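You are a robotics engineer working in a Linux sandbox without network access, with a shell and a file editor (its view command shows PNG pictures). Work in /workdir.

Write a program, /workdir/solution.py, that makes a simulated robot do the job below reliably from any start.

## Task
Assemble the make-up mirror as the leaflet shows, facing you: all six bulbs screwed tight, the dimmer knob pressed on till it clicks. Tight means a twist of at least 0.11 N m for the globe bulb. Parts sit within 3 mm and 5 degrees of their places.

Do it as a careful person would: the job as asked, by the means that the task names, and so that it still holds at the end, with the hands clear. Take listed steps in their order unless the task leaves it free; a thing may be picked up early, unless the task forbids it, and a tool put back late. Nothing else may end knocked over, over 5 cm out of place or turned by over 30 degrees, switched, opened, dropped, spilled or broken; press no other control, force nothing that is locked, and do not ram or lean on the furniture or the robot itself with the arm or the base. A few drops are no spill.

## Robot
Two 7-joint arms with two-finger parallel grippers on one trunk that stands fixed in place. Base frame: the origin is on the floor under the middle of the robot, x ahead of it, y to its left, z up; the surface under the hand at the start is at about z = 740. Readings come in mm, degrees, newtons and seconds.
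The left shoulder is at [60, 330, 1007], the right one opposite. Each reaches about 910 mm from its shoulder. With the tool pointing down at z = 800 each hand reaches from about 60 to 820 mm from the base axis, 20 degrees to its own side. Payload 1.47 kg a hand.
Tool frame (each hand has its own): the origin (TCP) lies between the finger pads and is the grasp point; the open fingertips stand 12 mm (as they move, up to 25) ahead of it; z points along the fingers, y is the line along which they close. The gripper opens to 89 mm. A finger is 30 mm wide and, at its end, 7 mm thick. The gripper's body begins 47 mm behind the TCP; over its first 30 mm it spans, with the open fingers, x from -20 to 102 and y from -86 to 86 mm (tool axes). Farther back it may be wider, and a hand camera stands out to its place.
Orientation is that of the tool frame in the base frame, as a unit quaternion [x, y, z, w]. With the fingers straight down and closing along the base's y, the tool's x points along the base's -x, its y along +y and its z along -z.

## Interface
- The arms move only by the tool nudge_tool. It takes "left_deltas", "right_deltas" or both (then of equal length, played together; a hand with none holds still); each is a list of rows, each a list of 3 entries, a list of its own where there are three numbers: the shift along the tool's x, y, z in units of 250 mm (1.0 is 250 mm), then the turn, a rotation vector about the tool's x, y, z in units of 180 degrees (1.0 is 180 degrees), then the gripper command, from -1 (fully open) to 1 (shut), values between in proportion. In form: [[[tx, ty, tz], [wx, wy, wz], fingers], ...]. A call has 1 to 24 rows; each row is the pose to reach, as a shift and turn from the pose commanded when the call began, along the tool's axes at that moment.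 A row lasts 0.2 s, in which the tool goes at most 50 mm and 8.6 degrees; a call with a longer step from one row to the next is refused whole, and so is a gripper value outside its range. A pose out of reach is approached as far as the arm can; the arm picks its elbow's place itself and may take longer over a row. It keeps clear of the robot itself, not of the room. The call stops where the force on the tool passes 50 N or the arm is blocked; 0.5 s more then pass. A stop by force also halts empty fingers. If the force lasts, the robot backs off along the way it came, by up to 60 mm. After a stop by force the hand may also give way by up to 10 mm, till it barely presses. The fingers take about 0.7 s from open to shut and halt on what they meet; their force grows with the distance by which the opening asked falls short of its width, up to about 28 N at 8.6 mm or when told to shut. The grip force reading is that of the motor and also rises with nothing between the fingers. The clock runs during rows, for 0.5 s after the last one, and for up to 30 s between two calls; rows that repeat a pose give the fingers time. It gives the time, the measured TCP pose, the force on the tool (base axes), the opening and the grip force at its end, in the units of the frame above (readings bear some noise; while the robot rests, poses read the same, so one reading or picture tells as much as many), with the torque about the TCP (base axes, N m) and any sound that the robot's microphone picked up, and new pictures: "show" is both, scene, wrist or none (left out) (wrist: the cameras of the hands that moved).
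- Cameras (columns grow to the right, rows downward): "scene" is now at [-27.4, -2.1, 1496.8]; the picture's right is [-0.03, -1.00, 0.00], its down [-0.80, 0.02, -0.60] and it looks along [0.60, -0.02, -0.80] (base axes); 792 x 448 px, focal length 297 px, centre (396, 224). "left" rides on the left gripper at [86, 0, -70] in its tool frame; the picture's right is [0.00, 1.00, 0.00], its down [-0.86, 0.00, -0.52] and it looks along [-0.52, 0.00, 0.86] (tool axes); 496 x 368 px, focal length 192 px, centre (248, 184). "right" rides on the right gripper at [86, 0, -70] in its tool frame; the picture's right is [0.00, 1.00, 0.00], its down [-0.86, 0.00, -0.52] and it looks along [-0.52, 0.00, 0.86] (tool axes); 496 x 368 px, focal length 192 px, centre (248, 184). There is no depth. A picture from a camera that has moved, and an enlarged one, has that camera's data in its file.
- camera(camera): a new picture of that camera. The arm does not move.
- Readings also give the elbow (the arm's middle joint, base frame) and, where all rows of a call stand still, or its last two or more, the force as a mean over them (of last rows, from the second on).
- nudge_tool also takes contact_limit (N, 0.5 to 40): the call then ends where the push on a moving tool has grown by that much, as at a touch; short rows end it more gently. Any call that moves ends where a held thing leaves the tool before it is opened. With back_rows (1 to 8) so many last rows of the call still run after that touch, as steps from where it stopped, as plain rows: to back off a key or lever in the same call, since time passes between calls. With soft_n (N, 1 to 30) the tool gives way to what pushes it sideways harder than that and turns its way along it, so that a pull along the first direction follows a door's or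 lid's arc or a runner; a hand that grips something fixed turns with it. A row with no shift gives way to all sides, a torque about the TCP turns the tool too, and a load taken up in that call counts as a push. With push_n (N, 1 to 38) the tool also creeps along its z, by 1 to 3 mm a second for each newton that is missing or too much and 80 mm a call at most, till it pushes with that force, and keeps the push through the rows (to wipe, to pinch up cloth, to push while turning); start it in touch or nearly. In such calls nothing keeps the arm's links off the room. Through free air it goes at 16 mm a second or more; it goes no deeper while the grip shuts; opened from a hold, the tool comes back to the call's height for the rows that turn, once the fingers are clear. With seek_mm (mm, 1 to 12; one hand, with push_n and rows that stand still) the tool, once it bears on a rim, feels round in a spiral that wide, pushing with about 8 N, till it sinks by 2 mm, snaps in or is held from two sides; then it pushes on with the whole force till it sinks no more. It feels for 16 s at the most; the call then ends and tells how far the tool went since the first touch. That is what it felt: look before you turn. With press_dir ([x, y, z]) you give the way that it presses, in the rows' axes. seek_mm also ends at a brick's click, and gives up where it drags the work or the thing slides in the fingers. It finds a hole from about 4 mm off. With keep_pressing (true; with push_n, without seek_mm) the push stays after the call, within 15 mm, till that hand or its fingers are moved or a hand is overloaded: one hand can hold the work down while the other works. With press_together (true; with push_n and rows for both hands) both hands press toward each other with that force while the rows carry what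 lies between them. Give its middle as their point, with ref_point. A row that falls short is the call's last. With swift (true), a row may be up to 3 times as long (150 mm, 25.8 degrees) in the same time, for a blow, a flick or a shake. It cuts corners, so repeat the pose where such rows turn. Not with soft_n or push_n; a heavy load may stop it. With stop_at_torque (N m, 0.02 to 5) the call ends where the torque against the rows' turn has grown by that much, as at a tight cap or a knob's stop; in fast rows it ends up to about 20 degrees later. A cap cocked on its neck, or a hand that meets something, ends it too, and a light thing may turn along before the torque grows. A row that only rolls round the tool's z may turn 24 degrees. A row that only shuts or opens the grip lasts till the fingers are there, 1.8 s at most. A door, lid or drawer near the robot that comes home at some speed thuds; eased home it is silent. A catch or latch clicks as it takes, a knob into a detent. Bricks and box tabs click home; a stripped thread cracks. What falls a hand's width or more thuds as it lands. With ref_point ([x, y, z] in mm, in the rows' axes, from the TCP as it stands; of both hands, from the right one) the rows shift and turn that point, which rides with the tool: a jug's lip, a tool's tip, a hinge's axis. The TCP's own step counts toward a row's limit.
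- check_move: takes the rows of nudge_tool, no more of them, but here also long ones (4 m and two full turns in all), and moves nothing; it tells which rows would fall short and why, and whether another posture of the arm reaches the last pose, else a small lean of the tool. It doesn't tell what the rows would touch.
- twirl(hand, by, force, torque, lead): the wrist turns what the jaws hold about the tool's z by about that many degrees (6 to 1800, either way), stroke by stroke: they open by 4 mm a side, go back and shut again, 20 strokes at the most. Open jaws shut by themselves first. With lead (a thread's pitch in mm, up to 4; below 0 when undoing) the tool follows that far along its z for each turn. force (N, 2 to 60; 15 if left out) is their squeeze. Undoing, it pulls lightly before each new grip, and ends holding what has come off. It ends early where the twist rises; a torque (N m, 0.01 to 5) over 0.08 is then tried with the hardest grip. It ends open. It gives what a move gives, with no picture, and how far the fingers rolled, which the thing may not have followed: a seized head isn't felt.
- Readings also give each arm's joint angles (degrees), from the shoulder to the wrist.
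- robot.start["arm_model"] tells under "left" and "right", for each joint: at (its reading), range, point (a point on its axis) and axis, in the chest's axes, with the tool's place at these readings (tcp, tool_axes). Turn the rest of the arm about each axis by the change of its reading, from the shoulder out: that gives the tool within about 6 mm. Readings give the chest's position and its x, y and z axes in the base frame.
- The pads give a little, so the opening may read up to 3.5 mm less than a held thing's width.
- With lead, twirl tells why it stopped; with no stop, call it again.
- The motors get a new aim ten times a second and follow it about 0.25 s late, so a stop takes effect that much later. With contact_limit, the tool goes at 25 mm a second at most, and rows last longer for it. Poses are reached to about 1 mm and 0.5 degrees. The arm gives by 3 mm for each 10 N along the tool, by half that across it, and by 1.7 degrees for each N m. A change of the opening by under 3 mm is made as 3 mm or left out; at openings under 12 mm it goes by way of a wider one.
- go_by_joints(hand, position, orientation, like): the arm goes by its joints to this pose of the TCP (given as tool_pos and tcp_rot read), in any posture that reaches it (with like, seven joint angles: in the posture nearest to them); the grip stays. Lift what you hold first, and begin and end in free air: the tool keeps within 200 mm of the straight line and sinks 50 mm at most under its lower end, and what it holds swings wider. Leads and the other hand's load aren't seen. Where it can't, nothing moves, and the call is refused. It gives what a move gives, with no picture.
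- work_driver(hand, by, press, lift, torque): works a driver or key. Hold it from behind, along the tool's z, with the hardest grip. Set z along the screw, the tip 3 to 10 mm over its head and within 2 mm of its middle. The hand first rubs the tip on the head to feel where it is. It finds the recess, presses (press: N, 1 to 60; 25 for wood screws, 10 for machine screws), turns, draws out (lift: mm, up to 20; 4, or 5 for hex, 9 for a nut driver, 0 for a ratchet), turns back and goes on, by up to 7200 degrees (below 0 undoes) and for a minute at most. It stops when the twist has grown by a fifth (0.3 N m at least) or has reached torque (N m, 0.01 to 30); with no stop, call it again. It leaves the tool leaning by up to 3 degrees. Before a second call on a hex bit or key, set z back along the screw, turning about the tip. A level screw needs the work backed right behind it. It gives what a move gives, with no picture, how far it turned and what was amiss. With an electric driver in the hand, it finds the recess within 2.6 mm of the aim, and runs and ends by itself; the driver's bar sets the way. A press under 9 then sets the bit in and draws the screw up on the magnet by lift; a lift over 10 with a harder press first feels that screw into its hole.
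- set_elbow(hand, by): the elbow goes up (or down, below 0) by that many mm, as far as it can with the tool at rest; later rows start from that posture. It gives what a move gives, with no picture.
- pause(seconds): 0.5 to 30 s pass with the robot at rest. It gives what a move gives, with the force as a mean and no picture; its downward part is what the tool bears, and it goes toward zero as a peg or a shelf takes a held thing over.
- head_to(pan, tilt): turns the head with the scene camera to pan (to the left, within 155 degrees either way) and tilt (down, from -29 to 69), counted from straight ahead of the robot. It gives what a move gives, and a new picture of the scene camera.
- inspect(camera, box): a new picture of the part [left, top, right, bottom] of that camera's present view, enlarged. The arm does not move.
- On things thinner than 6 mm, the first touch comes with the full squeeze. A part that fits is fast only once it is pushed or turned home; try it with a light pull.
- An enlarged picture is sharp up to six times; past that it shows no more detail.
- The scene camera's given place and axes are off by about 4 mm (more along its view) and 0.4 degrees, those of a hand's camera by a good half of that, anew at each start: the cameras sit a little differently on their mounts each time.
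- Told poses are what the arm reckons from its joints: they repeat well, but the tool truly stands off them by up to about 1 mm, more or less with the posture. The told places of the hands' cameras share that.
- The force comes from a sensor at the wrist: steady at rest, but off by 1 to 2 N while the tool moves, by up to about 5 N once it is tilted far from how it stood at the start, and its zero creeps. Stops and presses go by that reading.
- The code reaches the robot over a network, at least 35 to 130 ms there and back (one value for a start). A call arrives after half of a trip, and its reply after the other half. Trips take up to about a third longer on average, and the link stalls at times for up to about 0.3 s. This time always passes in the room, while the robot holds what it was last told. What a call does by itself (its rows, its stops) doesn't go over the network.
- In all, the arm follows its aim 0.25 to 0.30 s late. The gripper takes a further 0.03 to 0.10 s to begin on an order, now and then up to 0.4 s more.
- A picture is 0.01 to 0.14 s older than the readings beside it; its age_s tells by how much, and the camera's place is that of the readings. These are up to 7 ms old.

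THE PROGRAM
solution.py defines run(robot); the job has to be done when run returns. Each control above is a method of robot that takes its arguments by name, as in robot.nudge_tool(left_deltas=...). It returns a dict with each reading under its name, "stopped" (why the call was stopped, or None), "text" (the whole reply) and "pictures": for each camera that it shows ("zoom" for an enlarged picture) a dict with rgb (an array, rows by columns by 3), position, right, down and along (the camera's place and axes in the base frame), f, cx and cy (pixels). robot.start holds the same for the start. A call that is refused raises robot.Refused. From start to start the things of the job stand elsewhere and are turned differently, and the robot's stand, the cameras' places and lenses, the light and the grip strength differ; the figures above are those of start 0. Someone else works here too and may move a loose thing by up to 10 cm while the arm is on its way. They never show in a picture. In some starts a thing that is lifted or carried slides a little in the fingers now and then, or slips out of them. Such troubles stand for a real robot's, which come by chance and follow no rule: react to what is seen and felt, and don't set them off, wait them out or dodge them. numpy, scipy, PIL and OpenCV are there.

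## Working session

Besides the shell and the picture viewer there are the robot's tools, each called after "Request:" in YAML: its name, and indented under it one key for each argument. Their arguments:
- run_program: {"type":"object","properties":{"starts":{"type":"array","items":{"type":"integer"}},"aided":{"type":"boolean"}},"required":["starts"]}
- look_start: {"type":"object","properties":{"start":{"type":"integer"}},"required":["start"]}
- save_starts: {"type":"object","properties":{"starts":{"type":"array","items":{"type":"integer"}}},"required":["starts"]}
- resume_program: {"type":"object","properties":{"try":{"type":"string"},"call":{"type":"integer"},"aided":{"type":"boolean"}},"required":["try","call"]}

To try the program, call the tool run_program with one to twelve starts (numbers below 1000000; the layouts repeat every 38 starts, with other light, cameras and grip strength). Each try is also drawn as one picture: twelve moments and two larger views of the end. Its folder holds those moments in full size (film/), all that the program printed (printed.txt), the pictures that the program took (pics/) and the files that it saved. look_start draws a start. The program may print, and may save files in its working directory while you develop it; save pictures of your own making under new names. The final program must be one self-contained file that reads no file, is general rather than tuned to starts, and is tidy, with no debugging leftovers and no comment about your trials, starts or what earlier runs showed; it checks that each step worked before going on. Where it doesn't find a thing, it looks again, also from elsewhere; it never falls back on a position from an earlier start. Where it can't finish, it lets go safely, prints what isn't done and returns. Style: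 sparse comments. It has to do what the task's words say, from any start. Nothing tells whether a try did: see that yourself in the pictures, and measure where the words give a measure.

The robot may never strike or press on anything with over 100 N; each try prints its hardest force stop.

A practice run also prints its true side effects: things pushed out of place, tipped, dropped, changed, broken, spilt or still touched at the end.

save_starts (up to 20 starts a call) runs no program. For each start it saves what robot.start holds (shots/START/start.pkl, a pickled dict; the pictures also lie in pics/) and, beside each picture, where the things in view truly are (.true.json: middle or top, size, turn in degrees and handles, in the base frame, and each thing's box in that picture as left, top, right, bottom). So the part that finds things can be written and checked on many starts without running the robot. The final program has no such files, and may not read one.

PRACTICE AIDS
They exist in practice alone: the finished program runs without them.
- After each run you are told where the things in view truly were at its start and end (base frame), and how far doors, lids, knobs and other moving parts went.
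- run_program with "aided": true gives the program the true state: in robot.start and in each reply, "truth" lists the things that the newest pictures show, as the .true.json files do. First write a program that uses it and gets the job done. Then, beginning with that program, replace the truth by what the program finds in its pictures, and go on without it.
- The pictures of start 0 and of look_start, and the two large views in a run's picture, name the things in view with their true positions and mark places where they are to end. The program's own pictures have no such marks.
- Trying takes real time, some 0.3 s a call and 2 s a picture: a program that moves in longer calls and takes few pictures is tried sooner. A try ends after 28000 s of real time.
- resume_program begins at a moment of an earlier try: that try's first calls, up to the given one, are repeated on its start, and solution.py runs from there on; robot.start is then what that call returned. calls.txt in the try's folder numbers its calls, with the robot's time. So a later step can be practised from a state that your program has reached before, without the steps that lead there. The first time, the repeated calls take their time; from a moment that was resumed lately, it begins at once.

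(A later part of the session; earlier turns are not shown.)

```bash
cd /workdir && cat src/a_*.py src/b_*.py
```

```text
"""Assembles the make-up mirror: foot, knob, dish, frame, then six bulbs."""
import cv2
import numpy as np
from scipy.spatial.transform import Rotation

X, Y, Z = np.eye(3)
TABLE = 740.0


class Trouble(Exception):
    """A step did not work out."""


class Cramped(Trouble):
    """There is no room or reach for a move."""


class Moved(Trouble):
    """A thing is not where it was seen."""


class Slipped(Trouble):
    """A held thing left the fingers."""


# ---------------------------------------------------------------- geometry

def norm(v):
    return np.linalg.norm(v, axis=-1)


def unit(v):
    v = np.asarray(v, float)
    return v / np.maximum(norm(v), 1e-9)[..., None]


def wrap(degrees, period=360):
    return (degrees + period / 2) % period - period / 2


def angle(a, b):
    return np.degrees(np.arccos(np.clip(unit(a) @ unit(b), -1, 1)))


def pose(position=(0, 0, 0), rotation=np.eye(3)):
    T = np.eye(4)
    T[:3, :3], T[:3, 3] = rotation, position
    return T


def shift(*v):
    return pose(np.ravel(v))


def turn(axis, degrees, about=(0, 0, 0)):
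    R = Rotation.from_rotvec(unit(axis) * np.radians(degrees)).as_matrix()
    return pose(about - R @ about, R)


def twist(v):
    """Pose from a shift in mm and a rotation vector in degrees."""
    return pose(v[:3], Rotation.from_rotvec(v[3:], degrees=True).as_matrix())


def pointing(position, z, x):
    z = unit(z)
    x = unit(x - z * (x @ z))
    return pose(position, np.column_stack([x, np.cross(z, x), z]))


def flat(x, y, z, yaw):
    return shift(x, y, z) @ turn(Z, yaw)


def heading(degrees):
    return turn(Z, degrees)[:3, 0]


def yaw_of(T):
    return np.degrees(np.arctan2(T[1, 0], T[0, 0]))


def inv(T):
    return np.linalg.inv(T)


def apply(T, points):
    return np.asarray(points, float) @ T[:3, :3].T + T[:3, 3]


def rotvec(R):
    return Rotation.from_matrix(R[..., :3, :3]).as_rotvec(degrees=True)


def rolled(A, B):
    """How far B is rolled on from A about their z."""
    return (yaw_of(inv(A) @ B) + 20) % 360 - 20


def between(poses, step, swing):
    """Poses along straight lines through the given ones, without the first."""
    out = []
    for A, B in zip(poses, poses[1:]):
        w, d = rotvec(inv(A) @ B), B[:3, 3] - A[:3, 3]
        n = int(np.ceil(max(norm(d) / step, norm(w) / swing, 1e-3)))
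        out += [shift(d * s) @ A @ twist(np.r_[0, 0, 0, w * s]) for s in np.arange(1, n + 1) / n]
    return out


# ---------------------------------------------------------------- the room and the arms

PARKED = np.radians([-8, -42, 0, 130, 0, 92, 0])


def tip_depth(width):
    return np.interp(width, [0, 18, 48, 70, 89], [24, 25, 23, 18.5, 12])


def hand_balls(width):
    """Spheres (x, y, z, radius) in the tool frame that stand for the hand."""
    tip, half = tip_depth(width), width / 2
    knuckle = np.array([np.interp(width, [18, 48, 89], v) for v in ([50, 62, 76], [-46, -54, -68])])
    root = np.array([half + 12, tip - 48])
    finger = [(x, half + 3.5, tip - 3.5, 3.6) for x in (-12, -4, 4, 12)]
    finger += [(x, half + 6.5, tip - back, 6.6) for x in (-9.5, 0, 9.5) for back in (15, 27, 39)]
    finger += [(0, *(root + (knuckle - root) * s), 12) for s in (0, .5, 1)]
    finger += [(0, 50, -80, 14), (4, 28, -71, 25), (4, 24, -105, 30)] + [(x, y, -52, 5) for x in (-16, 24) for y in (7, 21)]
    body = [(4, 0, -71, 25), (0, 0, -135, 42), (90, 0, -80, 21), (60, 0, -100, 20), (-42, 0, -100, 20)]
    return np.array(finger + [(x, -y, z, r) for x, y, z, r in finger] + body)


def alike(A, B):
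    return (np.abs(A - B)[:3] < (.3, .3, .3, 90)).all()


def as_balls(shape):
    rows = []
    for T, half, rounding in shape:
        half = (half[0], *half)[-3:]
        r = min(half)
        ticks = [np.linspace(r - h, h - r, 1 + int(np.ceil((h - r) / 14))) for h in half]
        rows += [(*p, r + rounding) for p in apply(T, np.stack(np.meshgrid(*ticks), -1).reshape(-1, 3))]
    return np.array(rows)


class Room:
    """Named obstacles, each a list of (pose, half sizes, rounding): boxes or, with two sizes, cylinders."""

    def __init__(self, things):
        self.things = things

    def clearance(self, centres, radii, skip=(), extra=()):
        """The smallest gap between each set of spheres and the obstacles."""
        gap = np.full(centres.shape[:-2], 200.0)
        points = centres.reshape(-1, 3).astype('f4')
        if not len(points):
            return gap
        low, high = points.min(0) - 150, points.max(0) + 150
        boxes = [b for name, bs in self.things.items() if name not in skip for b in bs]
        for T, half, radius in boxes + list(extra):
            span = np.abs(T[:3, :3]) @ (half[0], *half)[-3:] + radius
            if np.any(T[:3, 3] + span < low) or np.any(T[:3, 3] - span > high):
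                continue
            B = inv(T).astype('f4')
            d = np.abs(B[:3, :3] @ points.T + B[:3, 3:])
            d = (d if len(half) == 3 else np.stack([np.hypot(d[0], d[1]), d[2]])) - np.array(half, 'f4')[:, None]
            d = np.sqrt((np.maximum(d, 0) ** 2).sum(0)) + np.minimum(d.max(0), 0)
            gap = np.minimum(gap, (d.reshape(centres.shape[:-1]) - radii).min(-1) - radius)
        return gap

    def hand_clearance(self, poses, balls, skip=()):
        poses = np.asarray(poses)
        centres = balls[:, :3] @ np.swapaxes(poses[..., :3, :3], -1, -2) + poses[..., None, :3, 3]
        return self.clearance(centres, balls[:, 3], skip)


class Chain:
    """Kinematics of one arm, for many postures at once."""

    RADII = np.array([70, 62, 60, 58, 58, 58, 55, 50, 48, 46, 46, 46, 45, 44, 42])

    def __init__(self, model, chest):
        self.zero, self.limits = np.radians(model['at']), np.radians(model['range'])
        self.points = apply(chest, model['point'])
        self.axes = unit(model['axis']) @ chest[:3, :3].T
        self.tool = chest @ pose(model['tcp'], Rotation.from_matrix(np.array(model['tool_axes']).T).as_matrix())
        self.skew = np.array([np.cross(np.eye(3), a) for a in self.axes])
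        self.skew2 = self.skew @ self.skew

    def forward(self, q):
        n = len(q)
        R, t = np.tile(np.eye(3), (n, 1, 1)), np.zeros((n, 3))
        points, axes = np.empty((n, 7, 3)), np.empty((n, 7, 3))
        sin, cos = np.sin(q - self.zero)[..., None, None], np.cos(q - self.zero)[..., None, None]
        for i in range(7):
            points[:, i], axes[:, i] = R @ self.points[i] + t, R @ self.axes[i]
            R = R @ (np.eye(3) + sin[:, i] * self.skew[i] + (1 - cos[:, i]) * self.skew2[i])
            t = points[:, i] - R @ self.points[i]
        T = np.zeros((n, 4, 4))
        T[:, :3, :3], T[:, :3, 3], T[:, 3, 3] = R, t, 1
        return T @ self.tool, points, axes

    def step(self, q, goal, damping=1e-5):
        T, points, axes = self.forward(q)
        J = np.concatenate([np.cross(axes, T[:, None, :3, 3] - points) / 1000, axes], 2)
        E = goal[..., :3, :3] @ T[:, :3, :3].transpose(0, 2, 1)
        w = (E[:, [2, 0, 1], [1, 2, 0]] - E[:, [1, 2, 0], [2, 0, 1]]) / 2
        w = unit(w) * np.arctan2(norm(w), (np.trace(E, axis1=1, axis2=2) - 1) / 2)[:, None]
        e = np.c_[(goal[..., :3, 3] - T[:, :3, 3]) / 1000, w]
        dq = (J @ np.linalg.solve(J.transpose(0, 2, 1) @ J + damping * np.eye(6), e[..., None]))[..., 0]
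        dq /= np.maximum(1, np.abs(dq).max(1, keepdims=True) / .5)
        return q + dq, norm(e * [1000, 1000, 1000, 100, 100, 100])

    def margin(self, q):
        room = np.degrees(np.minimum(q - self.limits[:, 0], self.limits[:, 1] - q))
        room[..., 3] = np.minimum(room[..., 3], np.degrees(q[..., 3]) - 28)
        return room.min(-1)

    def solve(self, goal, seeds):
        q = seeds
        for i in range(24):
            q, error = self.step(q, goal, 1e-3 if i < 14 else 1e-6)
        q = wrap(q, 2 * np.pi)
        return q[(error < .2) & (self.margin(q) > 0)]

    def follow(self, q, poses):
        """Postures that the arm passes along these poses, and the worst miss."""
        path, worst = [q], np.zeros(len(q))
        for T in poses:
            for _ in range(3):
                q, error = self.step(q, T)
            path.append(q)
            worst = np.maximum(worst, error)
        return np.stack(path, 1), worst

    def links(self, q):
        """Tool poses and the centres of spheres that stand for the arm."""
        T, p, a = self.forward(q.reshape(-1, 7))
        shoulder, upper, elbow, wrist, flange, z = p[:, 1], p[:, 2], p[:, 3], p[:, 4], p[:, 6], T[:, :3, 2]
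        fore = a[:, 4] * np.sign(((elbow - wrist) * a[:, 4]).sum(1))[:, None]
        centres = np.stack([shoulder, shoulder * .67 + upper * .33, shoulder * .33 + upper * .67,
                            upper * .5 + elbow * .5, elbow + 45 * a[:, 3], elbow - 45 * a[:, 3],
                            wrist + 280 * fore, wrist + 200 * fore, wrist + 120 * fore, wrist + 50 * fore,
                            wrist + 40 * a[:, 5], wrist - 40 * a[:, 5],
                            flange - 105 * z, flange - 65 * z, flange - 25 * z], 1)
        return T.reshape(*q.shape[:-1], 4, 4), centres.reshape(*q.shape[:-1], -1, 3)


class Arm:
    """One arm with its hand and camera."""

    def __init__(self, job, side):
        self.job, self.side, self.room = job, side, job.room
        self.sign = 1 if side == 'left' else -1
        start = job.robot.start
        self.chain = Chain(start['arm_model'][side], pose(start['chest position'], np.array(start['chest axes']).T))
        self.width = self.reading('opening')
        self.held, self.grasp, self.source, self.vain = None, np.eye(4), None, []
        self.bias = np.zeros(3)
        self.bias = start['pictures'][side]['position'] - apply(self.pose, (86, 0, -70))
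        self.camera = Camera(job, side, lambda: self.pose)
        self.other = None

    def reading(self, name):
        return np.array(self.job.state[f'{self.side}_{name}'], float)

    @property
    def pose(self):
        return pose(self.reading('tool_pos') + self.bias, Rotation.from_quat(self.reading('tcp_rot')).as_matrix())

    @property
    def joints(self):
        return np.radians(self.reading('joint angles'))

    @property
    def opening(self):
        return float(self.reading('opening'))

    @property
    def twist(self):
        return self.reading('torque') @ self.pose[:3, 2]

    @property
    def parked(self):
        return np.abs(self.joints - PARKED).max() < .3

    def balls(self, width=None):
        width = max(self.width, self.opening) if width is None else width
        if not self.held:
            return hand_balls(width)
        load = as_balls(SHAPES[self.held.split()[0]])
        return np.vstack([hand_balls(width), np.c_[apply(inv(self.grasp), load[:, :3]), load[:, 3]]])

    @property
    def load(self):
        """The pose of the held thing."""
        return self.pose @ inv(self.grasp)

    def strain(self, poses):
        """A rough cost for poses near the end of the arm's reach."""
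        poses = np.asarray(poses)
        stretch = norm(poses[..., :3, 3] - 269 * poses[..., :3, 2] - self.chain.points[1])
        return np.where(stretch > 725, np.inf, (np.maximum(0, stretch - 620) + np.maximum(0, 300 - stretch)) / 25)

    def as_obstacle(self):
        T, centres = self.chain.links(self.joints)
        hand = [(T @ shift(0, 0, -70), (20, 70, 45), 15), (T @ shift(70, 0, -85), (15, 0, 0), 22),
                (T @ shift(0, 0, -5), (10, self.opening / 2 + 8, 22), 7)]
        return [(shift(c), (0, 0, 0), r) for c, r in zip(centres, Chain.RADII)] + hand

    def gaps(self, q, skip=(), width=None):
        """Clearance of the arm's links and of the hand in these postures."""
        T, centres = self.chain.links(q)
        balls, other = self.balls(width), self.other.as_obstacle()
        hand = balls[:, :3] @ np.swapaxes(T[..., :3, :3], -1, -2) + T[..., None, :3, 3]
        base = [(shift(*self.chain.points[0, :2], 850), (0, 0, 160), 75)]
        arm = np.minimum(self.room.clearance(centres[..., 1:, :], Chain.RADII[1:], (), other),
                         self.room.clearance(centres[..., 8:, :], Chain.RADII[8:], self.room.things, base))
        return arm, self.room.clearance(hand, balls[:, 3], skip, other + base)

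    # -- plain moves

    def rows(self, steps, **options):
        fingers = float(np.clip(1 - 2 * self.width / 89, -1, 1))
        rows = [[(S[:3, 3] / 250).tolist(), (rotvec(S) / 180).tolist(), fingers] for S in steps]
        stopped = self.job.call('nudge_tool', **{f'{self.side}_deltas': rows}, **options)['stopped']
        if stopped and 'left the tool' in stopped:
            raise Slipped('a thing slipped out of the fingers')
        return stopped

    def move(self, *poses, step=45, swing=8, settle=0, width=None, **options):
        """Goes along straight lines; tells whether a touch stopped it."""
        self.width = self.width if width is None else width
        path = between([self.pose, *poses], step, swing)
        path += path[-1:] * settle
        while path:
            back = inv(self.pose)
            if self.rows([back @ T for T in path[:24]], **options):
                if not options:
                    raise Trouble('the arm was stopped')
                return True
            if 'out of reach' in self.job.state['text']:
                raise Trouble('a pose was out of reach')
            path = path[24:]
        return False

    def roll(self, degrees, advance=0., pace=22, axis=np.eye(4), **options):
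        """Rolls the hand about the z of a pose in its own frame; tells whether something stopped it."""
        n = max(1, int(np.ceil(abs(degrees) / pace)))
        step = axis @ shift(0, 0, advance / n) @ turn(Z, degrees / n) @ inv(axis)
        for count in map(len, np.array_split(range(n), -(-n // 23))):
            if self.rows([np.linalg.matrix_power(step, min(i + 1, count)) for i in range(count + 1)], **options):
                return True
        return False

    def press(self, way, force, rows=2, **options):
        self.rows([np.eye(4)] * rows, push_n=force, press_dir=(way @ self.pose[:3, :3]).tolist(), **options)

    def insert(self, goal, way, short, force=5, step=2):
        """Carries the held thing to a pose, feeling for the hole if it stops short; tells whether it got there."""
        def left():
            return (goal - self.load)[:3, 3] @ way

        self.move(goal @ self.grasp, step=step, settle=1, contact_limit=2.5)
        for seek in (False, True):
            if seek and left() > short:
                self.press(way, force, seek_mm=4)
            before = np.inf
            while short < left() < before - 1.5:
                before = left()
                self.press(way, force, 4)
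        return left() <= short

    def grip(self, width):
        self.width = width
        self.rows([np.eye(4)])
        return self.opening

    # -- planned moves

    def rate(self, paths, misses, skip, width):
        """A cost in seconds for how cramped each joint path is."""
        cost = np.full(len(paths), np.inf)
        margin = self.chain.margin(paths).min(1)
        pace = np.degrees(np.abs(np.diff(paths, axis=1)).max((1, 2), initial=0))
        ok = (misses < .5) & (margin > 3) & (pace < 25)
        if ok.any():
            arm, hand = self.gaps(paths[ok], skip, width)
            arm = arm.min(1)
            flipped = np.maximum(0, np.abs(paths[ok, -1, 4]) - 1.7) + np.maximum(0, .3 - paths[ok, -1, 5])
            flipped += 3 * np.maximum(0, paths[ok, :, 3].max(1) - 2.6)
            cost[ok] = (np.maximum(0, 18 - margin[ok]) ** 2 * .04 + np.maximum(0, 60 - arm) ** 2 * .004
                        + np.maximum(0, pace[ok] - 10) * .4 + 2.5 * flipped
                        + np.where((arm < 13) | (hand[:, 0] < 2), np.inf, 0))
        return cost

    def postures(self, poses, skip=(), width=None, count=48):
        """Postures at the first pose from which the arm can follow the rest, with costs."""
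        rng = np.random.default_rng(count + self.job.setbacks)
        seeds = np.radians(rng.uniform([-110, -50, -150, 40, -170, -60, -170], [110, 90, 150, 150, 170, 150, 170], (count, 7)))
        seeds[:count // 4] = self.joints + rng.normal(0, .3, (count // 4, 7))
        q = self.chain.solve(poses[0], seeds)
        if not len(q):
            return q, np.zeros(0)
        cost = self.rate(*self.chain.follow(q, between(poses, 30, 8)), skip, width)
        return q[np.isfinite(cost)], cost[np.isfinite(cost)]

    def passable(self, a, b, skip):
        """Whether going by the joints from postures a to b stays well clear."""
        s = np.linspace(0, 1, int(np.clip(np.abs(b - a).max() / .12, 8, 30)))
        paths = a[:, None] + (b - a)[:, None] * s[:, None]
        p = self.chain.forward(paths.reshape(-1, 7))[0][:, :3, 3].reshape(len(a), -1, 3)
        line = p[:, :1] + (p[:, -1:] - p[:, :1]) * s[:, None]
        ok = (norm(p - line).max(1) < 170) & (p[..., 2].min(1) > p[:, [0, -1], 2].min(1) - 35)
        if ok.any():
            gone = norm(np.diff(p[ok], axis=1, prepend=p[ok, :1])).cumsum(1) / 4
            clear = np.ones(ok.sum(), bool)
            for gap in self.gaps(paths[ok], skip):
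                need = np.minimum(30, np.minimum(gap[:, :1] + gone, gap[:, -1:] + gone[:, -1:] - gone) - 4)
                clear &= (gap >= need).all(1)
            ok[ok] = clear
        return ok

    def route(self, goals, costs, skip=()):
        """Grows two trees of free moves till they meet: gives the cost, the goal's index and the postures to go by."""
        def seconds(a, b):
            return 1 + np.degrees(np.abs(a - b).max(-1)) / 50

        rng = np.random.default_rng(1 + self.job.setbacks)
        trees, tried = ([(0, 0, [self.joints])], [(c, i, [q]) for i, (c, q) in enumerate(zip(costs, goals))]), set()
        for _ in range(9):
            tips = [np.array([way[-1] for _, _, way in tree]) for tree in trees]
            total = np.add.outer(*[[c for c, _, _ in tree] for tree in trees]) + seconds(tips[0][:, None], tips[1])
            pairs = [p for p in zip(*np.unravel_index(np.argsort(total, None), total.shape)) if p not in tried][:60]
            tried.update(pairs)
            for a, b in (np.transpose(pairs[n:n + 12]) for n in range(0, len(pairs), 12)):
                for k in np.flatnonzero(self.passable(tips[0][a], tips[1][b], skip)):
                    return total[a[k], b[k]], trees[1][b[k]][1], trees[0][a[k]][2][1:] + trees[1][b[k]][2][::-1]
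            for tree, own, others in zip(trees, tips, tips[::-1]):
                parents, aims = rng.integers(len(own), size=150), others[rng.integers(len(others), size=150)]
                q = own[parents] + (aims - own[parents]) * rng.uniform(0, .6, (150, 1))
                q += rng.normal(0, 1, q.shape) * rng.choice([.12, .25, .5], (150, 1))
                sound = (self.chain.margin(q) > 6) & (q[:, 5] > np.minimum(.2, own[parents, 5] - .2))
                gap = np.where(sound, np.minimum(*self.gaps(q, skip)), 0)
                keep = np.flatnonzero(gap > 45)[:40]
                for k in keep[self.passable(own[parents[keep]], q[keep], skip)][:16] if len(keep) else ():
                    cost, index, way = tree[parents[k]]
                    tree.append((cost + seconds(way[-1], q[k]), index, way + [q[k]]))
        return np.inf, 0, None

    def straight(self, poses, skip, width):
        """The cost of going on to these poses along straight lines from where the arm is."""
        lead = between([self.pose, poses[0]], 30, 8)
        path, miss = self.chain.follow(self.joints[None], lead + between(poses, 30, 8))
        gap = self.gaps(path[0, :len(lead) + 1], skip)[1]
        if gap.min() < min(20, gap[0] - 3, gap[-1] - 3):
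            return np.inf
        return self.rate(path[:, 1:], miss, skip, width)[0] + .17 * len(lead)

    def plan(self, options, skip=(), width=None, enough=3):
        """Picks among (cost, poses), shunning where it has just failed: gives the index and the postures to go by, if any."""
        options = [(cost + 8 * sum(alike(poses[0], T) for T in self.vain), poses) for cost, poses in options]
        order = sorted((i for i, o in enumerate(options) if np.isfinite(o[0])), key=lambda i: options[i][0])
        order = order[:30] + order[30::1 + len(order) // 50]
        for count in (48, 200):
            goals, choice, usable = [], (np.inf, 0, []), 0
            for i in order:
                base, poses = options[i]
                if usable >= enough and base > min(choice[0], *(g[0] + 2 for g in goals)) - 1 or usable >= 4 * enough:
                    break
                q, cost = self.postures(poses, skip, width, count)
                if len(q):
                    cost, far = base + cost, np.degrees(np.abs(q - self.joints).max(1)) / 50
                    goals += [(cost[k], i, q[k], far[k]) for k in np.argsort(cost + far)[:4]]
                    choice, usable = min(choice, (base + self.straight(poses, skip, width), i, [])), usable + 1
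            goals = sorted((g for g in goals if g[0] + g[3] + 1 < choice[0]), key=lambda g: g[0] + g[3])[:8]
            if goals:
                cost, k, way = self.route([g[2] for g in goals], [g[0] for g in goals], skip)
                choice = (cost, goals[k][1], way) if cost < choice[0] else choice
            if np.isfinite(choice[0]):
                return choice[1:]
        raise Cramped(f'the {self.side} arm finds no way there')

    def reach(self, options, skip=(), width=None, step=45):
        """Goes to the first pose of the best option and gives that option's index."""
        index, way = self.plan(options, skip, width)
        self.go(way)
        if not way or width not in (None, self.width):
            self.move(options[index][1][0], step=step, width=width, settle=1)
        return index

    def go(self, way):
        """Goes by the joints through these postures, in short legs: on long ones the arm may choose another way."""
        for goal in way:
            poses = self.chain.forward(np.linspace(self.joints, goal, 9))[0]
            swing, way_on = norm(rotvec(inv(poses[:-1]) @ poses[1:])).sum(), norm(np.diff(poses[:, :3, 3], axis=0)).sum()
            legs = 1 + int(max(np.degrees(np.abs(goal - self.joints).max()) / 40, swing / 36, way_on / 200))
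            for q in np.linspace(self.joints, goal, legs + 1)[1:]:
                T, centres = self.chain.links(q)
                stopped = self.job.call('go_by_joints', hand=self.side, position=T[:3, 3].tolist(),
                                        orientation=Rotation.from_matrix(T[:3, :3]).as_quat().tolist(),
                                        like=np.degrees(q).tolist())['stopped']
                if stopped:
                    raise (Slipped if 'left the tool' in stopped else Trouble)(stopped)
                if norm(self.chain.links(self.joints)[1] - centres).max() > 45:
                    raise Trouble('the arm took another posture')

    def park(self):
        """Draws the arm back beside the table, out of the scene camera's view."""
        if not self.parked:
            way = self.route([PARKED], [0])[2]
            if way is None:
                raise Trouble(f'the {self.side} arm finds no way back')
            self.go(way)

    def travel(self, *poses, **options):
        self.reach([(0, poses)], **options)
```

```bash
cd /workdir && cat src/f_*.py src/g_*.py
```

```text
# ---------------------------------------------------------------- the bench

ROUND = {'knob': (knob_outline, np.add(GOLD, (.4, 0, 0)), 13, 18), 'dish': (dish_outline, PINK, 28, 26)}


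def leaning(point, tilt, toward, roll):
    """A pose at a point whose z points down, leaning toward a heading."""
    return shift(point) @ turn(Z, toward) @ turn(Y, 180 - tilt) @ turn(Z, roll)


class Bench:
    """The robot at its table: what stands where, and the ways to look, take and put."""

    def __init__(self, robot):
        self.robot, self.state = robot, robot.start
        self.room = Room({'mast': [(shift(-80, 0, 1100), (90, 70, 500), 0)],
                          'table': [(shift(0, 0, TABLE - 500), (2000, 2000, 500), 0)]})
        self.left, self.right = self.arms = Arm(self, 'left'), Arm(self, 'right')
        self.left.other, self.right.other = self.right, self.left
        self.scene = self.table = None
        self.places, self.fitted, self.seen = {}, set(), set()
        self.count = self.setbacks = self.in_a_row = self.snaps = 0

    def call(self, name, **arguments):
        self.state = {**self.state, **getattr(self.robot, name)(**arguments)}
        self.snaps += 'heard: snap' in self.state['text']
        return self.state

    def note(self, name, T):
        self.places[name] = T
        self.room.things[name] = [(T @ S, half, r) for S, half, r in SHAPES[name.split()[0]]]
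        for part in self.fitted & set(SEATS) if name == 'foot' else ():
            self.note(part, T @ SEATS[part])

    def add(self, kind, T):
        self.count += 1
        self.note(f'{kind} {self.count}', T)
        return f'{kind} {self.count}'

    def forget(self, *names):
        for name in names:
            self.places.pop(name, None)
            self.room.things.pop(name, None)

    def loose(self, kind):
        return [name for name in self.places if name.startswith(kind) and name not in self.fitted]

    def missing(self, kind):
        return sum(name.startswith(kind) for name in self.places) < (6 if kind == 'bulb' else 1)

    def spot(self, name):
        return self.places[name][:3, 3]

    @property
    def bearer(self):
        """The arm that holds the frame, if any."""
        return next((arm for arm in self.arms if arm.held == 'frame'), None)

    def arms_by(self, point):
        return self.arms if point[1] > self.table[1] else self.arms[::-1]

    def free(self, point, *names):
        """Whether a point lies over the table and not over the large things."""
        areas = {'frame': (shift(0, 0, 0), (96, 118)), 'foot': (shift(0, 0, 0), (98, 55)), 'leaflet': (shift(300, 0, 0), (305, 240))}
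        return (abs(point[1] - self.table[1]) < TABLE_HALF - 15 and point[0] > self.table[0] - 40 and
                not any(within(self.places[n] @ S, half, point) for n, (S, half) in areas.items()
                        if n in self.places and n not in names and self.places[n][2, 2] > .9))

    def screened(self, picture, point):
        """Whether the dish or the standing frame, which mirrors things, lies on the way from the camera to a point."""
        way = point + (picture.pose[:3, 3] - point) * np.linspace(0, 1, 150)[:, None]
        screens = [('dish', (0, 0, -13), (18, 18, 18))] + [('frame', (0, 0, 30), (100, 122, 45))] * ('frame' in self.fitted)
        return any((np.abs(apply(inv(self.places[name]), way) - middle) < half).all(1).any()
                   for name, middle, half in screens if name in self.places)

    def floor(self, point):
        on_board = any(within(self.places[name], (110, 75), point) for name in self.loose('board'))
        return BOARD_TOP if on_board else TABLE

    # -- the scene camera

    def find_walls(self):
        self.call('head_to', pan=0, tilt=52)
        self.scene = Camera(self, 'scene', lambda: np.eye(4))
        self.table = find_table(Picture(self.scene.lens, self.scene))
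        x, y = self.table[:2]
        self.room.things['walls'] = [(shift(0, y - TABLE_HALF - 485, 1000), (2000, 500, 2000), 0),
                                     (shift(x + TABLE_DEPTH + 470, 0, 1000), (500, 2000, 2000), 0),
                                     (shift(x + 660, y + TABLE_HALF + 485, 1000), (500, 500, 2000), 0)]

    def survey(self):
        """Draws both arms back and notes everything that isn't fitted yet."""
        for arm in self.arms:
            arm.park()
        centre, reach = self.table + (330, 0, 0), 700
        picture = self.scene.overview([self.table + (x, y, 0) for x in (-30, 680) for y in (-570, 570)])
        if 'leaflet' not in self.places:
            self.room.things['cloth'] = find_cloth(picture, centre, reach)
            score, T = find_leaflet(picture, centre, 400)
            if score > .6:
                self.note('leaflet', T)
        if 'frame' not in self.fitted and not self.bearer:
            self.note_frame(picture, centre, reach)
        self.note_foot(picture, centre, reach)
        self.note_boards(picture, centre, reach)
        if 'dish' in self.fitted and 'foot' in self.places and match(picture, dish_outline, [self.places['dish']], 4)[0] < .25:
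            self.fitted.remove('dish')
        for name in ROUND:
            if name not in self.fitted and not self.note_round(name, picture, centre, reach):
                self.forget(name)
        self.note_globes(picture, centre, reach)

    def note_frame(self, picture, centre, reach):
        score, T = find_frame(picture, centre, reach)
        for name in ('frame', 'rest') if score > .5 else ():
            self.note(name, T)
        if score <= .5:
            self.forget('frame')

    def note_foot(self, picture, centre, reach):
        """Finds the foot, unless it still stands where it was put."""
        if 'foot' in self.fitted or 'frame' in self.fitted:
            share, T = fit_foot(picture, self.places['foot'])
            if share > .4 and norm(T[:3, 3] - self.spot('foot')) < 4:
                return
        if 'frame' in self.fitted:
            score, T = match(picture, foot_outline, [self.places['foot'] @ turn(Z, a) for a in range(-30, 31, 3)], 120, 4)
            share, T = fit_foot(picture, T)
            return self.note('foot', T) if share > .4 else None
        self.fitted.discard('foot')
        score, T = find_foot(picture, centre, reach, lambda p: self.free(p, 'foot'))
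        self.note('foot', T) if score > .5 else self.forget('foot')

    def note_boards(self, picture, centre, reach):
        rest = self.places.get('rest', shift(0, 0, 0)) @ shift(0, -35, 0)
        for _, T in find_boards(picture, centre, reach, lambda p: self.free(p) and not within(rest, (105, 165), p)):
            known = [name for name in self.loose('board') if norm(self.spot(name) - T[:3, 3]) < 150]
            if known:
                self.move_board(known[0], T @ turn(Z, 180 * (T[:3, 0] @ self.places[known[0]][:3, 0] < 0)))
            elif len(self.loose('board')) < 2:
                self.add('board', T)
                for mouth in holders_on(picture, T):
                    self.add('holder', shift(mouth))

    def holders_of(self, board):
        """A board's holders, with their places on it."""
        T = self.places[board]
        return {name: apply(inv(T), self.spot(name)) for name in self.loose('holder') if within(T, (110, 75), self.spot(name))}

    def move_board(self, board, T):
        for name, mouth in self.holders_of(board).items():
            self.note(name, shift(apply(T, mouth)))
        self.note(board, T)

    def note_round(self, name, picture, centre, reach):
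        outline, kind, radius, height = ROUND[name]
        score, T = find_round(picture, outline, kind, radius, BOARD_TOP + height, centre, reach, self.free)
        if score < .6:
            return False
        T = shift(picture.on_plane(picture.project(T[:3, 3]), (self.floor(T[:3, 3]) + height) * Z))
        self.note(name, settle(picture, outline, T, 0)[1])
        return True

    def note_globes(self, picture, centre, reach):
        """Notes the bulbs in view, and keeps those that may be hidden while any are missing."""
        known = [self.places[name] for name in self.loose('bulb')]
        self.forget(*self.loose('bulb'))
        for score, T in find_globes(picture, centre, reach, self.free):
            point = T[:3, 3]
            if self.screened(picture, point) or score < .75 and fit_globe(self.scene.look(point, 30), point)[0] < .5:
                continue
            standing = picture.on_plane(picture.project(point), (BOARD_TOP + BULB_TIP) * Z)
            if all(norm((standing - self.spot(h))[:2]) > 12 for h in self.loose('holder')):
                standing = picture.on_plane(picture.project(point), (self.floor(point) + GLOBE) * Z)
            self.add('bulb', bulb_at(standing, -Z))
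        for T in known:
            if self.missing('bulb') and all(norm(self.spot(name) - T[:3, 3]) > 35 for name in self.loose('bulb')):
                self.add('bulb', T)

    # -- the hand cameras

    def calibrate(self, arm):
        """Finds how a hand's camera sits, from three views of the frame with the wrist rolled."""
        F = self.places['frame']
        middle = apply(F, 25 * Z)
        toward = yaw_of(pointing(middle, Z, middle - arm.chain.points[1]))
        views = [(tilt / 10, [leaning(middle, tilt, toward, roll + sense * d) @ shift(0, 0, -215) for d in (0, 100, 200)])
                 for tilt in (0, 15, 30) for roll in range(0, 360, 60) for sense in (1, -1)]
        views = [(cost + arm.strain(poses[0]), poses) for cost, poses in views]
        pictures = []
        first, second, _ = views[arm.reach(views)][1]
        for _ in range(3):
            if pictures:
                arm.roll(rotvec(inv(first) @ second)[2])
            pictures.append(arm.camera.look(apply(F, SOCKETS), 35))
        score, F = find_frame(pictures[0], middle, 110)
        arm.camera.mount = np.zeros(6)
        share = 0
        if score > .4:
            share, F = fit(pictures, frame_outline, F, (8, 8, .3, .1, .1, 2), 8, mount=(2.5, 2.5, 5, .25, .25, .25))
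        if share < .65:
            arm.camera.mount = np.zeros(6)
            raise Trouble(f'the {arm.side} camera does not see the frame well')
        self.note('frame', F)

    def hover(self, arm, point, distance=250, away=None):
        """Brings the hand's camera over a point."""
        toward = yaw_of(pointing(point, Z, point - arm.chain.points[1])) if away is None else away
        views = [(tilt / 12, leaning(point, tilt, toward, roll) @ shift(0, 0, -distance) @ inv(arm.camera.offset))
                 for tilt in ((0, 15, 30) if away is None else (20, 30)) for roll in range(0, 360, 30)]
        arm.reach([(cost + arm.strain(T), [T]) for cost, T in views], width=89)

    def look_round(self, arm, point, away=None, reach=125):
        """Looks down on a point and notes anew the loose things near it."""
        self.hover(arm, point, away=away)
        picture = arm.camera.look(point, reach + 25)
        for name in self.loose('board'):
            if norm(self.spot(name) - point) < reach + 110:
                self.check_board(arm, name, picture)
        for name in ROUND:
            if name in self.loose(name) and norm(self.spot(name) - point) < reach:
                self.note_round(name, picture, self.spot(name), 110)
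        known = {name: self.places[name] for name in self.loose('bulb')}
        self.forget(*[name for name, T in known.items() if norm((T[:3, 3] - point)[:2]) < reach - 30])
        for score, T in find_globes(picture, point, reach, self.free):
            share, centre = fit_globe(picture, T[:3, 3])
            if share < .5 or not -6 < centre[2] - TABLE - GLOBE < 60 or self.screened(picture, centre):
                continue
            close = arm.camera.look(centre, 48)
            centre = fit_globe(close, centre)[1]
            T = bulb_at(centre, -Z)
            if not self.holder_under(centre):
                T = fit_bulb(close, bulb_at(centre, bulb_axis([(close, centre)])[1]))[1]
            same = [name for name, K in known.items() if norm(K[:3, 3] - centre) < 30]
            name = same[0] if same else self.add('bulb', T)
            self.note(name, T)
            if angle(close.eye(T), Z) < 135 or self.holder_under(centre):
                self.seen.add(name)
        return picture

    def check_board(self, arm, name, picture):
        """Follows a board, with its holders, to where a picture shows it past the fingers and the things on it."""
        T, fingers = self.places[name], hand_balls(arm.opening)
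        eye, fingers = picture.eye(T), fingers[fingers[:, 2] > -70]
        rows = np.vstack([board_outline(eye)] + [holder_outline(eye - m) + np.r_[m, np.zeros(9)] for m in self.holders_of(name).values()])
        covers = [(apply(arm.pose, ball[:3]), ball[3]) for ball in fingers]
        covers += [(self.spot(thing), radius) for kind, radius in (('bulb', GLOBE), ('knob', 15), ('dish', 32)) for thing in self.loose(kind)]
        for centre, radius in covers:
            sight, edges = apply(inv(T), centre) - eye, rows[:, :3] - eye
            rows = rows[norm(unit(edges) - unit(sight)) > radius / norm(sight) + 4 / norm(edges)]
        if len(picture.trace(rows, T)[0]) < 25:
            return
        for span, enough in ((10, .55), (45, .9)):
            guesses = T, match(picture, lambda eye: rows, [T @ turn(Z, a) for a in range(-3, 4)], span)[1]
            share, found = max((settle(picture, lambda eye: rows, guess) for guess in guesses),
                               key=lambda f: f[0] - .2 * norm(f[1][:3, 3] - T[:3, 3]) / span)
            if share > enough:
                return self.move_board(name, found)

    def holder_under(self, centre):
        near = [h for h in self.loose('holder') if norm((self.spot(h) + (BULB_TIP - 13) * Z - centre) / (13, 13, 6)) < 1]
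        return near[0] if near else None

    # -- taking and putting

    def roomy(self, poses, width, skip=(), up=(14, 30, 50)):
        """The least gap that the hand keeps on its ways to each of these poses: along its z, and from above."""
        poses = np.asarray(poses)
        lanes = [poses @ shift(0, 0, -back) for back in (0, 12, 25, 45, 70)] + [shift(0, 0, z) @ poses for z in up]
        gaps = np.full(len(poses), 200.)
        for lane in lanes:
            gaps[gaps > 0] = np.minimum(gaps[gaps > 0], self.room.hand_clearance(lane[gaps > 0], hand_balls(width), skip))
        return gaps

    def hidden(self, arm, poses, name):
        """Whether something stands between a thing and the hand's camera in each of these poses."""
        eyes = (poses @ arm.camera.offset)[:, :3, 3]
        sights = self.spot(name) + (eyes - self.spot(name))[:, None] * np.linspace(.1, .6, 9)[:, None]
        return self.room.clearance(sights, 0, (name, 'table', *self.loose('board'), *self.loose('holder'), *self.fitted & set(SEATS))) < 9

    def take(self, arm, name, grasps, size, refit, view=48, square=False):
        """Grips a thing by the best of (cost, grasp in its own frame, poses it is to pass); gives that one's index."""
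        width, T = size + 11, self.places[name]
        poses = T @ np.array([grasp[1] for grasp in grasps])
        gaps, blind = self.roomy(poses, width), self.hidden(arm, poses @ shift(0, 0, -70), name)
        costs = arm.strain(poses) + np.where(gaps > .5, np.maximum(0, 4 - gaps), np.inf) + 5 * blind
        index = arm.reach([(c + cost, [P @ shift(0, 0, -70), P] + [S @ G for S in then or [shift(0, 0, 55) @ T]])
                           for c, P, (cost, G, then) in zip(costs, poses, grasps)], width=width)
        share, found = refit(arm.camera.look(T[:3, 3], view), T)
        if blind[index] and share < .6:
            found = T
        elif share < .45 or norm(found[:3, 3] - T[:3, 3]) > 14:
            self.seen.discard(name)
            raise Moved(f'the {name.split()[0]} is not where it was')
        self.note(name, found)
        moved = found @ inv(T)
        P = (moved if square else shift(found[:3, 3] - T[:3, 3]) @ turn(Z, rotvec(moved)[2], T[:3, 3])) @ poses[index]
        arm.move(P @ shift(0, 0, -32))
        if arm.move(P, step=5, settle=1, contact_limit=5):
            if norm((P - arm.pose)[:3, 3]) > 4:
                raise Trouble(f'the fingers met something by the {name.split()[0]}')
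            arm.move(shift(0, 0, 1.5) @ arm.pose, settle=1)
        if abs(arm.grip(0) - size + 1.5) > 4:
            arm.grip(width)
            raise Trouble(f'the fingers missed the {name.split()[0]}')
        arm.held, arm.grasp, arm.source = name, inv(found) @ arm.pose, found
        self.forget(name)
        return index

    def lift(self, arm):
        """Lifts the held thing, at first slanting away from what overhangs it."""
        def way(aside):
            return [shift(aside + up * Z) @ arm.pose for up in (13, 55)]

        def gap(aside):
            return min(0, self.room.hand_clearance(between([arm.pose, *way(aside)], 5, 8)[1:], arm.balls()).min())

        asides = [0 * Z] + [14 * spoke for spoke in spokes(8) if not self.holder_under(arm.load[:3, 3])]
        arm.move(*way(max(asides, key=lambda aside: gap(aside) - norm(aside) / 7)), step=20, settle=1)

    def check_hold(self, arm, size, refit):
        """Looks how the held thing sits in the fingers."""
        share, T = refit(arm.camera.look(arm.load[:3, 3], size / 2 + 28), arm.load)
        if abs(arm.opening - size + 1.5) > 5:
            raise Slipped(f'the {arm.held.split()[0]} left the fingers')
        if share > .45:
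            arm.grasp = inv(T) @ arm.pose
        if share > .7 and arm.held.startswith('bulb'):
            self.centre(arm)

    def centre(self, arm):
        """Trims the camera's mount by a held globe, which lies midway between the fingers."""
        off = .7 * np.clip(inv(arm.grasp)[1, 3], -1, 1)
        arm.camera.mount = arm.camera.mount + off * np.array([-1.62, 0, 0, 0, .31, 0])
        arm.grasp = arm.grasp @ shift(0, off, 0)

    def release(self, arm, width, back=65):
        name, T = arm.held, arm.load
        arm.grip(width)
        arm.held = None
        self.note(name, T)
        arm.move(arm.pose @ shift(0, 0, -back), step=25)


# ---------------------------------------------------------------- the job

# How far ahead of the TCP a globe's centre is held: from the side, and end on.
SIDE_DEPTHS, END_DEPTH = (14, 17, 19.5), 8
# How steeply the hand comes at the lying frame's edge.
PITCH = 35
# How far a globe's centre stands out from the socket's mouth.
LOOSE, TIGHT = 37.8, 29.5
# The thread's lead in mm a degree, the degrees for which it surely runs free, and the twist to reach in N m.
LEAD, FREE_TURNS, TWIST = 2.25 / 360, 760, .19


def top_grasp(depth, side, over=0, lean=0):
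    """A grasp of the frame's top edge."""
    return turn(X, lean, np.array([0, 120, -9.])) @ pointing((0, 144 - depth, over), -Y, side * X)


def lit(k):
    """The name of the bulb in a socket."""
    return f'bulb in socket {k}'


def facing(T, out, roll):
    """A pose on a thing's z axis that points back at it."""
    return T @ pointing(out * Z, -Z, Y) @ turn(Z, roll)


class Job(Bench):

    def __init__(self, robot):
        super().__init__(robot)
        self.calibrated, self.righted, self.raised, self.stand = False, False, None, None
        self.turned, self.tight, self.laid = {}, set(), set()

    def prepare(self):
        self.find_walls()
        self.survey()
        for arm in self.arms:
            if 'frame' not in self.places:
                self.search('frame')
            self.calibrate(arm)
            arm.park()
        F = self.places['frame']
        picture = self.scene.look(apply(F, SOCKETS), 35)
        fit([picture], frame_outline, F, (.3, .3, .3, .05, .05, .1), 12, mount=(4, 4, 8, .4, .4, .4))
        self.forget('leaflet', 'rest')
        self.calibrated = True
        self.survey()
        self.sweep('bulb')

    # -- bulbs into the holders

    def lying(self):
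        return [name for name in self.loose('bulb') if not self.holder_under(self.spot(name))]

    def stand_bulbs(self, chosen):
        """Stands the chosen bulbs in the holders, where the hand can take them end on."""
        waiting, arm = set(), None
        for _ in range(16):
            names = [name for name in chosen() if name not in waiting]
            if not names:
                return
            name = min(names, key=lambda n: (self.arms_by(self.spot(n))[0] is not arm, n not in self.seen, self.spot(n)[0]))
            arm = self.arms_by(self.spot(name))[0]
            arm.other.park()
            point = self.spot(name)
            try:
                for away in (None, 90 * arm.sign, 180):
                    if name in self.places and name not in self.seen:
                        self.look_round(arm, point, away)
                if name in chosen():
                    self.stand_bulb(arm, name)
                    waiting = set()
            except Moved:
                continue
            except Cramped:
                if arm.held:
                    raise
                waiting.add(name)

    def crowding(self, point, *parts):
        """Whether a bulb here would hinder the taking of a part that is still loose."""
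        for name in set(parts or SEATS) & set(self.places) - self.fitted:
            if name in ROUND and norm((self.spot(name) - point)[:2]) < ROUND[name][2] + 48:
                return True
            if name == 'frame':
                globe = Room({'globe': [(shift(point), (0, 0, 0), GLOBE)]})
                if all(globe.hand_clearance(between(way[:3], 15, 8), hand_balls(48)).min() < 5 for way in self.frame_ways()):
                    return True
        return False

    def in_the_way(self, *parts):
        """The bulbs that hinder the taking of these parts, or that lie by the place of the foot."""
        return [name for name in self.loose('bulb') if self.crowding(self.spot(name), *parts) or
                (not parts or 'foot' in parts) and name in self.lying() and
                any(within(T, (150, 105), self.spot(name)) for T in (self.places.get('foot', self.stand), self.stand))]

    def bulb_places(self, arm, name, hinders):
        """(cost, pose) of a bulb stood in a free holder or, once, laid on a free spot."""
        places = []
        for holder in self.loose('holder'):
            T = bulb_at(self.spot(holder) + (BULB_TIP - 13) * Z, -Z)
            across = self.arms_by(T[:3, 3])[0] is not arm
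            gap = self.room.hand_clearance([T, shift(-20 * Z) @ T], as_balls(SHAPES['bulb']), (name, holder, 'table', *self.loose('board')))
            if gap.min() > 0 and not self.crowding(T[:3, 3]) and (self.in_a_row > 1 or not across):
                places += [(30 * across, T @ turn(Z, roll)) for roll in range(0, 360, 30)]
        spots = np.array([self.table + (x, arm.sign * y, 0) for x in range(90, 400, 30) for y in range(210, 500, 30)])
        gaps = self.room.clearance(spots[:, None] + 10 * Z, 0, (name, 'table')) * [not self.crowding(p + GLOBE * Z) for p in spots]
        i = np.argmax(np.minimum(gaps, 90) - .05 * norm(spots - (450, 330 * arm.sign, TABLE)))
        if gaps[i] > 55 and name not in self.laid and (places or hinders):
            places += [(25, leaning(spots[i] + (GLOBE + .5) * Z, 69, toward, roll)) for toward in (-45, 0, 45) for roll in range(0, 360, 30)]
        return places

    def place_costs(self, arm, name, places, grasps):
        poses = np.array([T for _, T in places])[None] @ np.array(grasps)[:, None]
        cost = np.array([c for c, _ in places]) + arm.strain(poses)
        ok = np.isfinite(cost) & (poses[..., 2, 2] < -.2) & (np.abs(poses[..., 2, 1]) < .55)
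        gaps = np.full(cost.shape, -1.)
        gaps[ok] = self.roomy(poses[ok], 51, (name,))
        return cost + np.where(gaps > 1.5, np.maximum(0, 5 - gaps), np.inf)

    def stand_bulb(self, arm, name):
        B, places = self.places[name], self.bulb_places(arm, name, name in self.in_the_way())
        base = yaw_of(pointing(B[:3, 3], Z, B[:3, 2] + 1e-6 * X))
        poses = np.array([leaning(B[:3, 3], tilt, base + toward, roll - toward) @ shift(0, 0, -depth) for depth in SIDE_DEPTHS
                          for tilt in (0, 15, 30, 42, 54) for toward in ((0, 30, -30, 60, -60, 90, -90, 180) if tilt else (0,))
                          for roll in (*range(-45, 46, 15), *range(135, 226, 15))]).reshape(len(SIDE_DEPTHS), -1, 4, 4)
        clear = self.roomy(poses.reshape(-1, 4, 4), 51).reshape(len(poses), -1) > .5
        grasps = inv(B) @ poses[clear & (clear.cumsum(0) == 1) & np.isfinite(arm.strain(poses))]
        grasps = grasps[np.abs(grasps[:, 2, 1]) < .72]
        if not len(grasps) or not places:
            raise Cramped('a bulb is hemmed in')
        axis = grasps[:, 2, :3]
        costs = self.place_costs(arm, name, places, grasps).min(1) + norm(grasps[:, :3, 3])
        costs += np.interp(np.abs(axis[:, 1]), (0, .52, .72), (0, 4, 25)) + 5 * (axis[:, 0] < 0) - 3 * axis[:, 2]
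        self.take(arm, name, [(c, G, None) for c, G in zip(costs, grasps)], 2 * GLOBE, fit_bulb)
        self.lift(arm)
        self.check_hold(arm, 2 * GLOBE, fit_carried)
        costs = self.place_costs(arm, name, places, [arm.grasp])[0]
        ways = [(c, [shift(0, 0, 60) @ P, P, P @ shift(0, 0, -65)]) for c, (_, T) in zip(costs, places) for P in [T @ arm.grasp]]
        T = places[arm.reach(ways)][1]
        holder = self.holder_under(T[:3, 3])
        self.check_hold(arm, 2 * GLOBE, fit_carried)
        arm.move(shift(0, 0, 17) @ T @ arm.grasp, step=20, settle=1)
        if not holder:
            arm.move(T @ arm.grasp, step=2, settle=1, contact_limit=2.5)
        elif not arm.insert(T, -Z, 7):
            raise Trouble('a bulb does not go into its holder')
        self.release(arm, 51)
        self.note(name, T)
        if not holder:
            self.seen.discard(name)
            self.laid.add(name)
```

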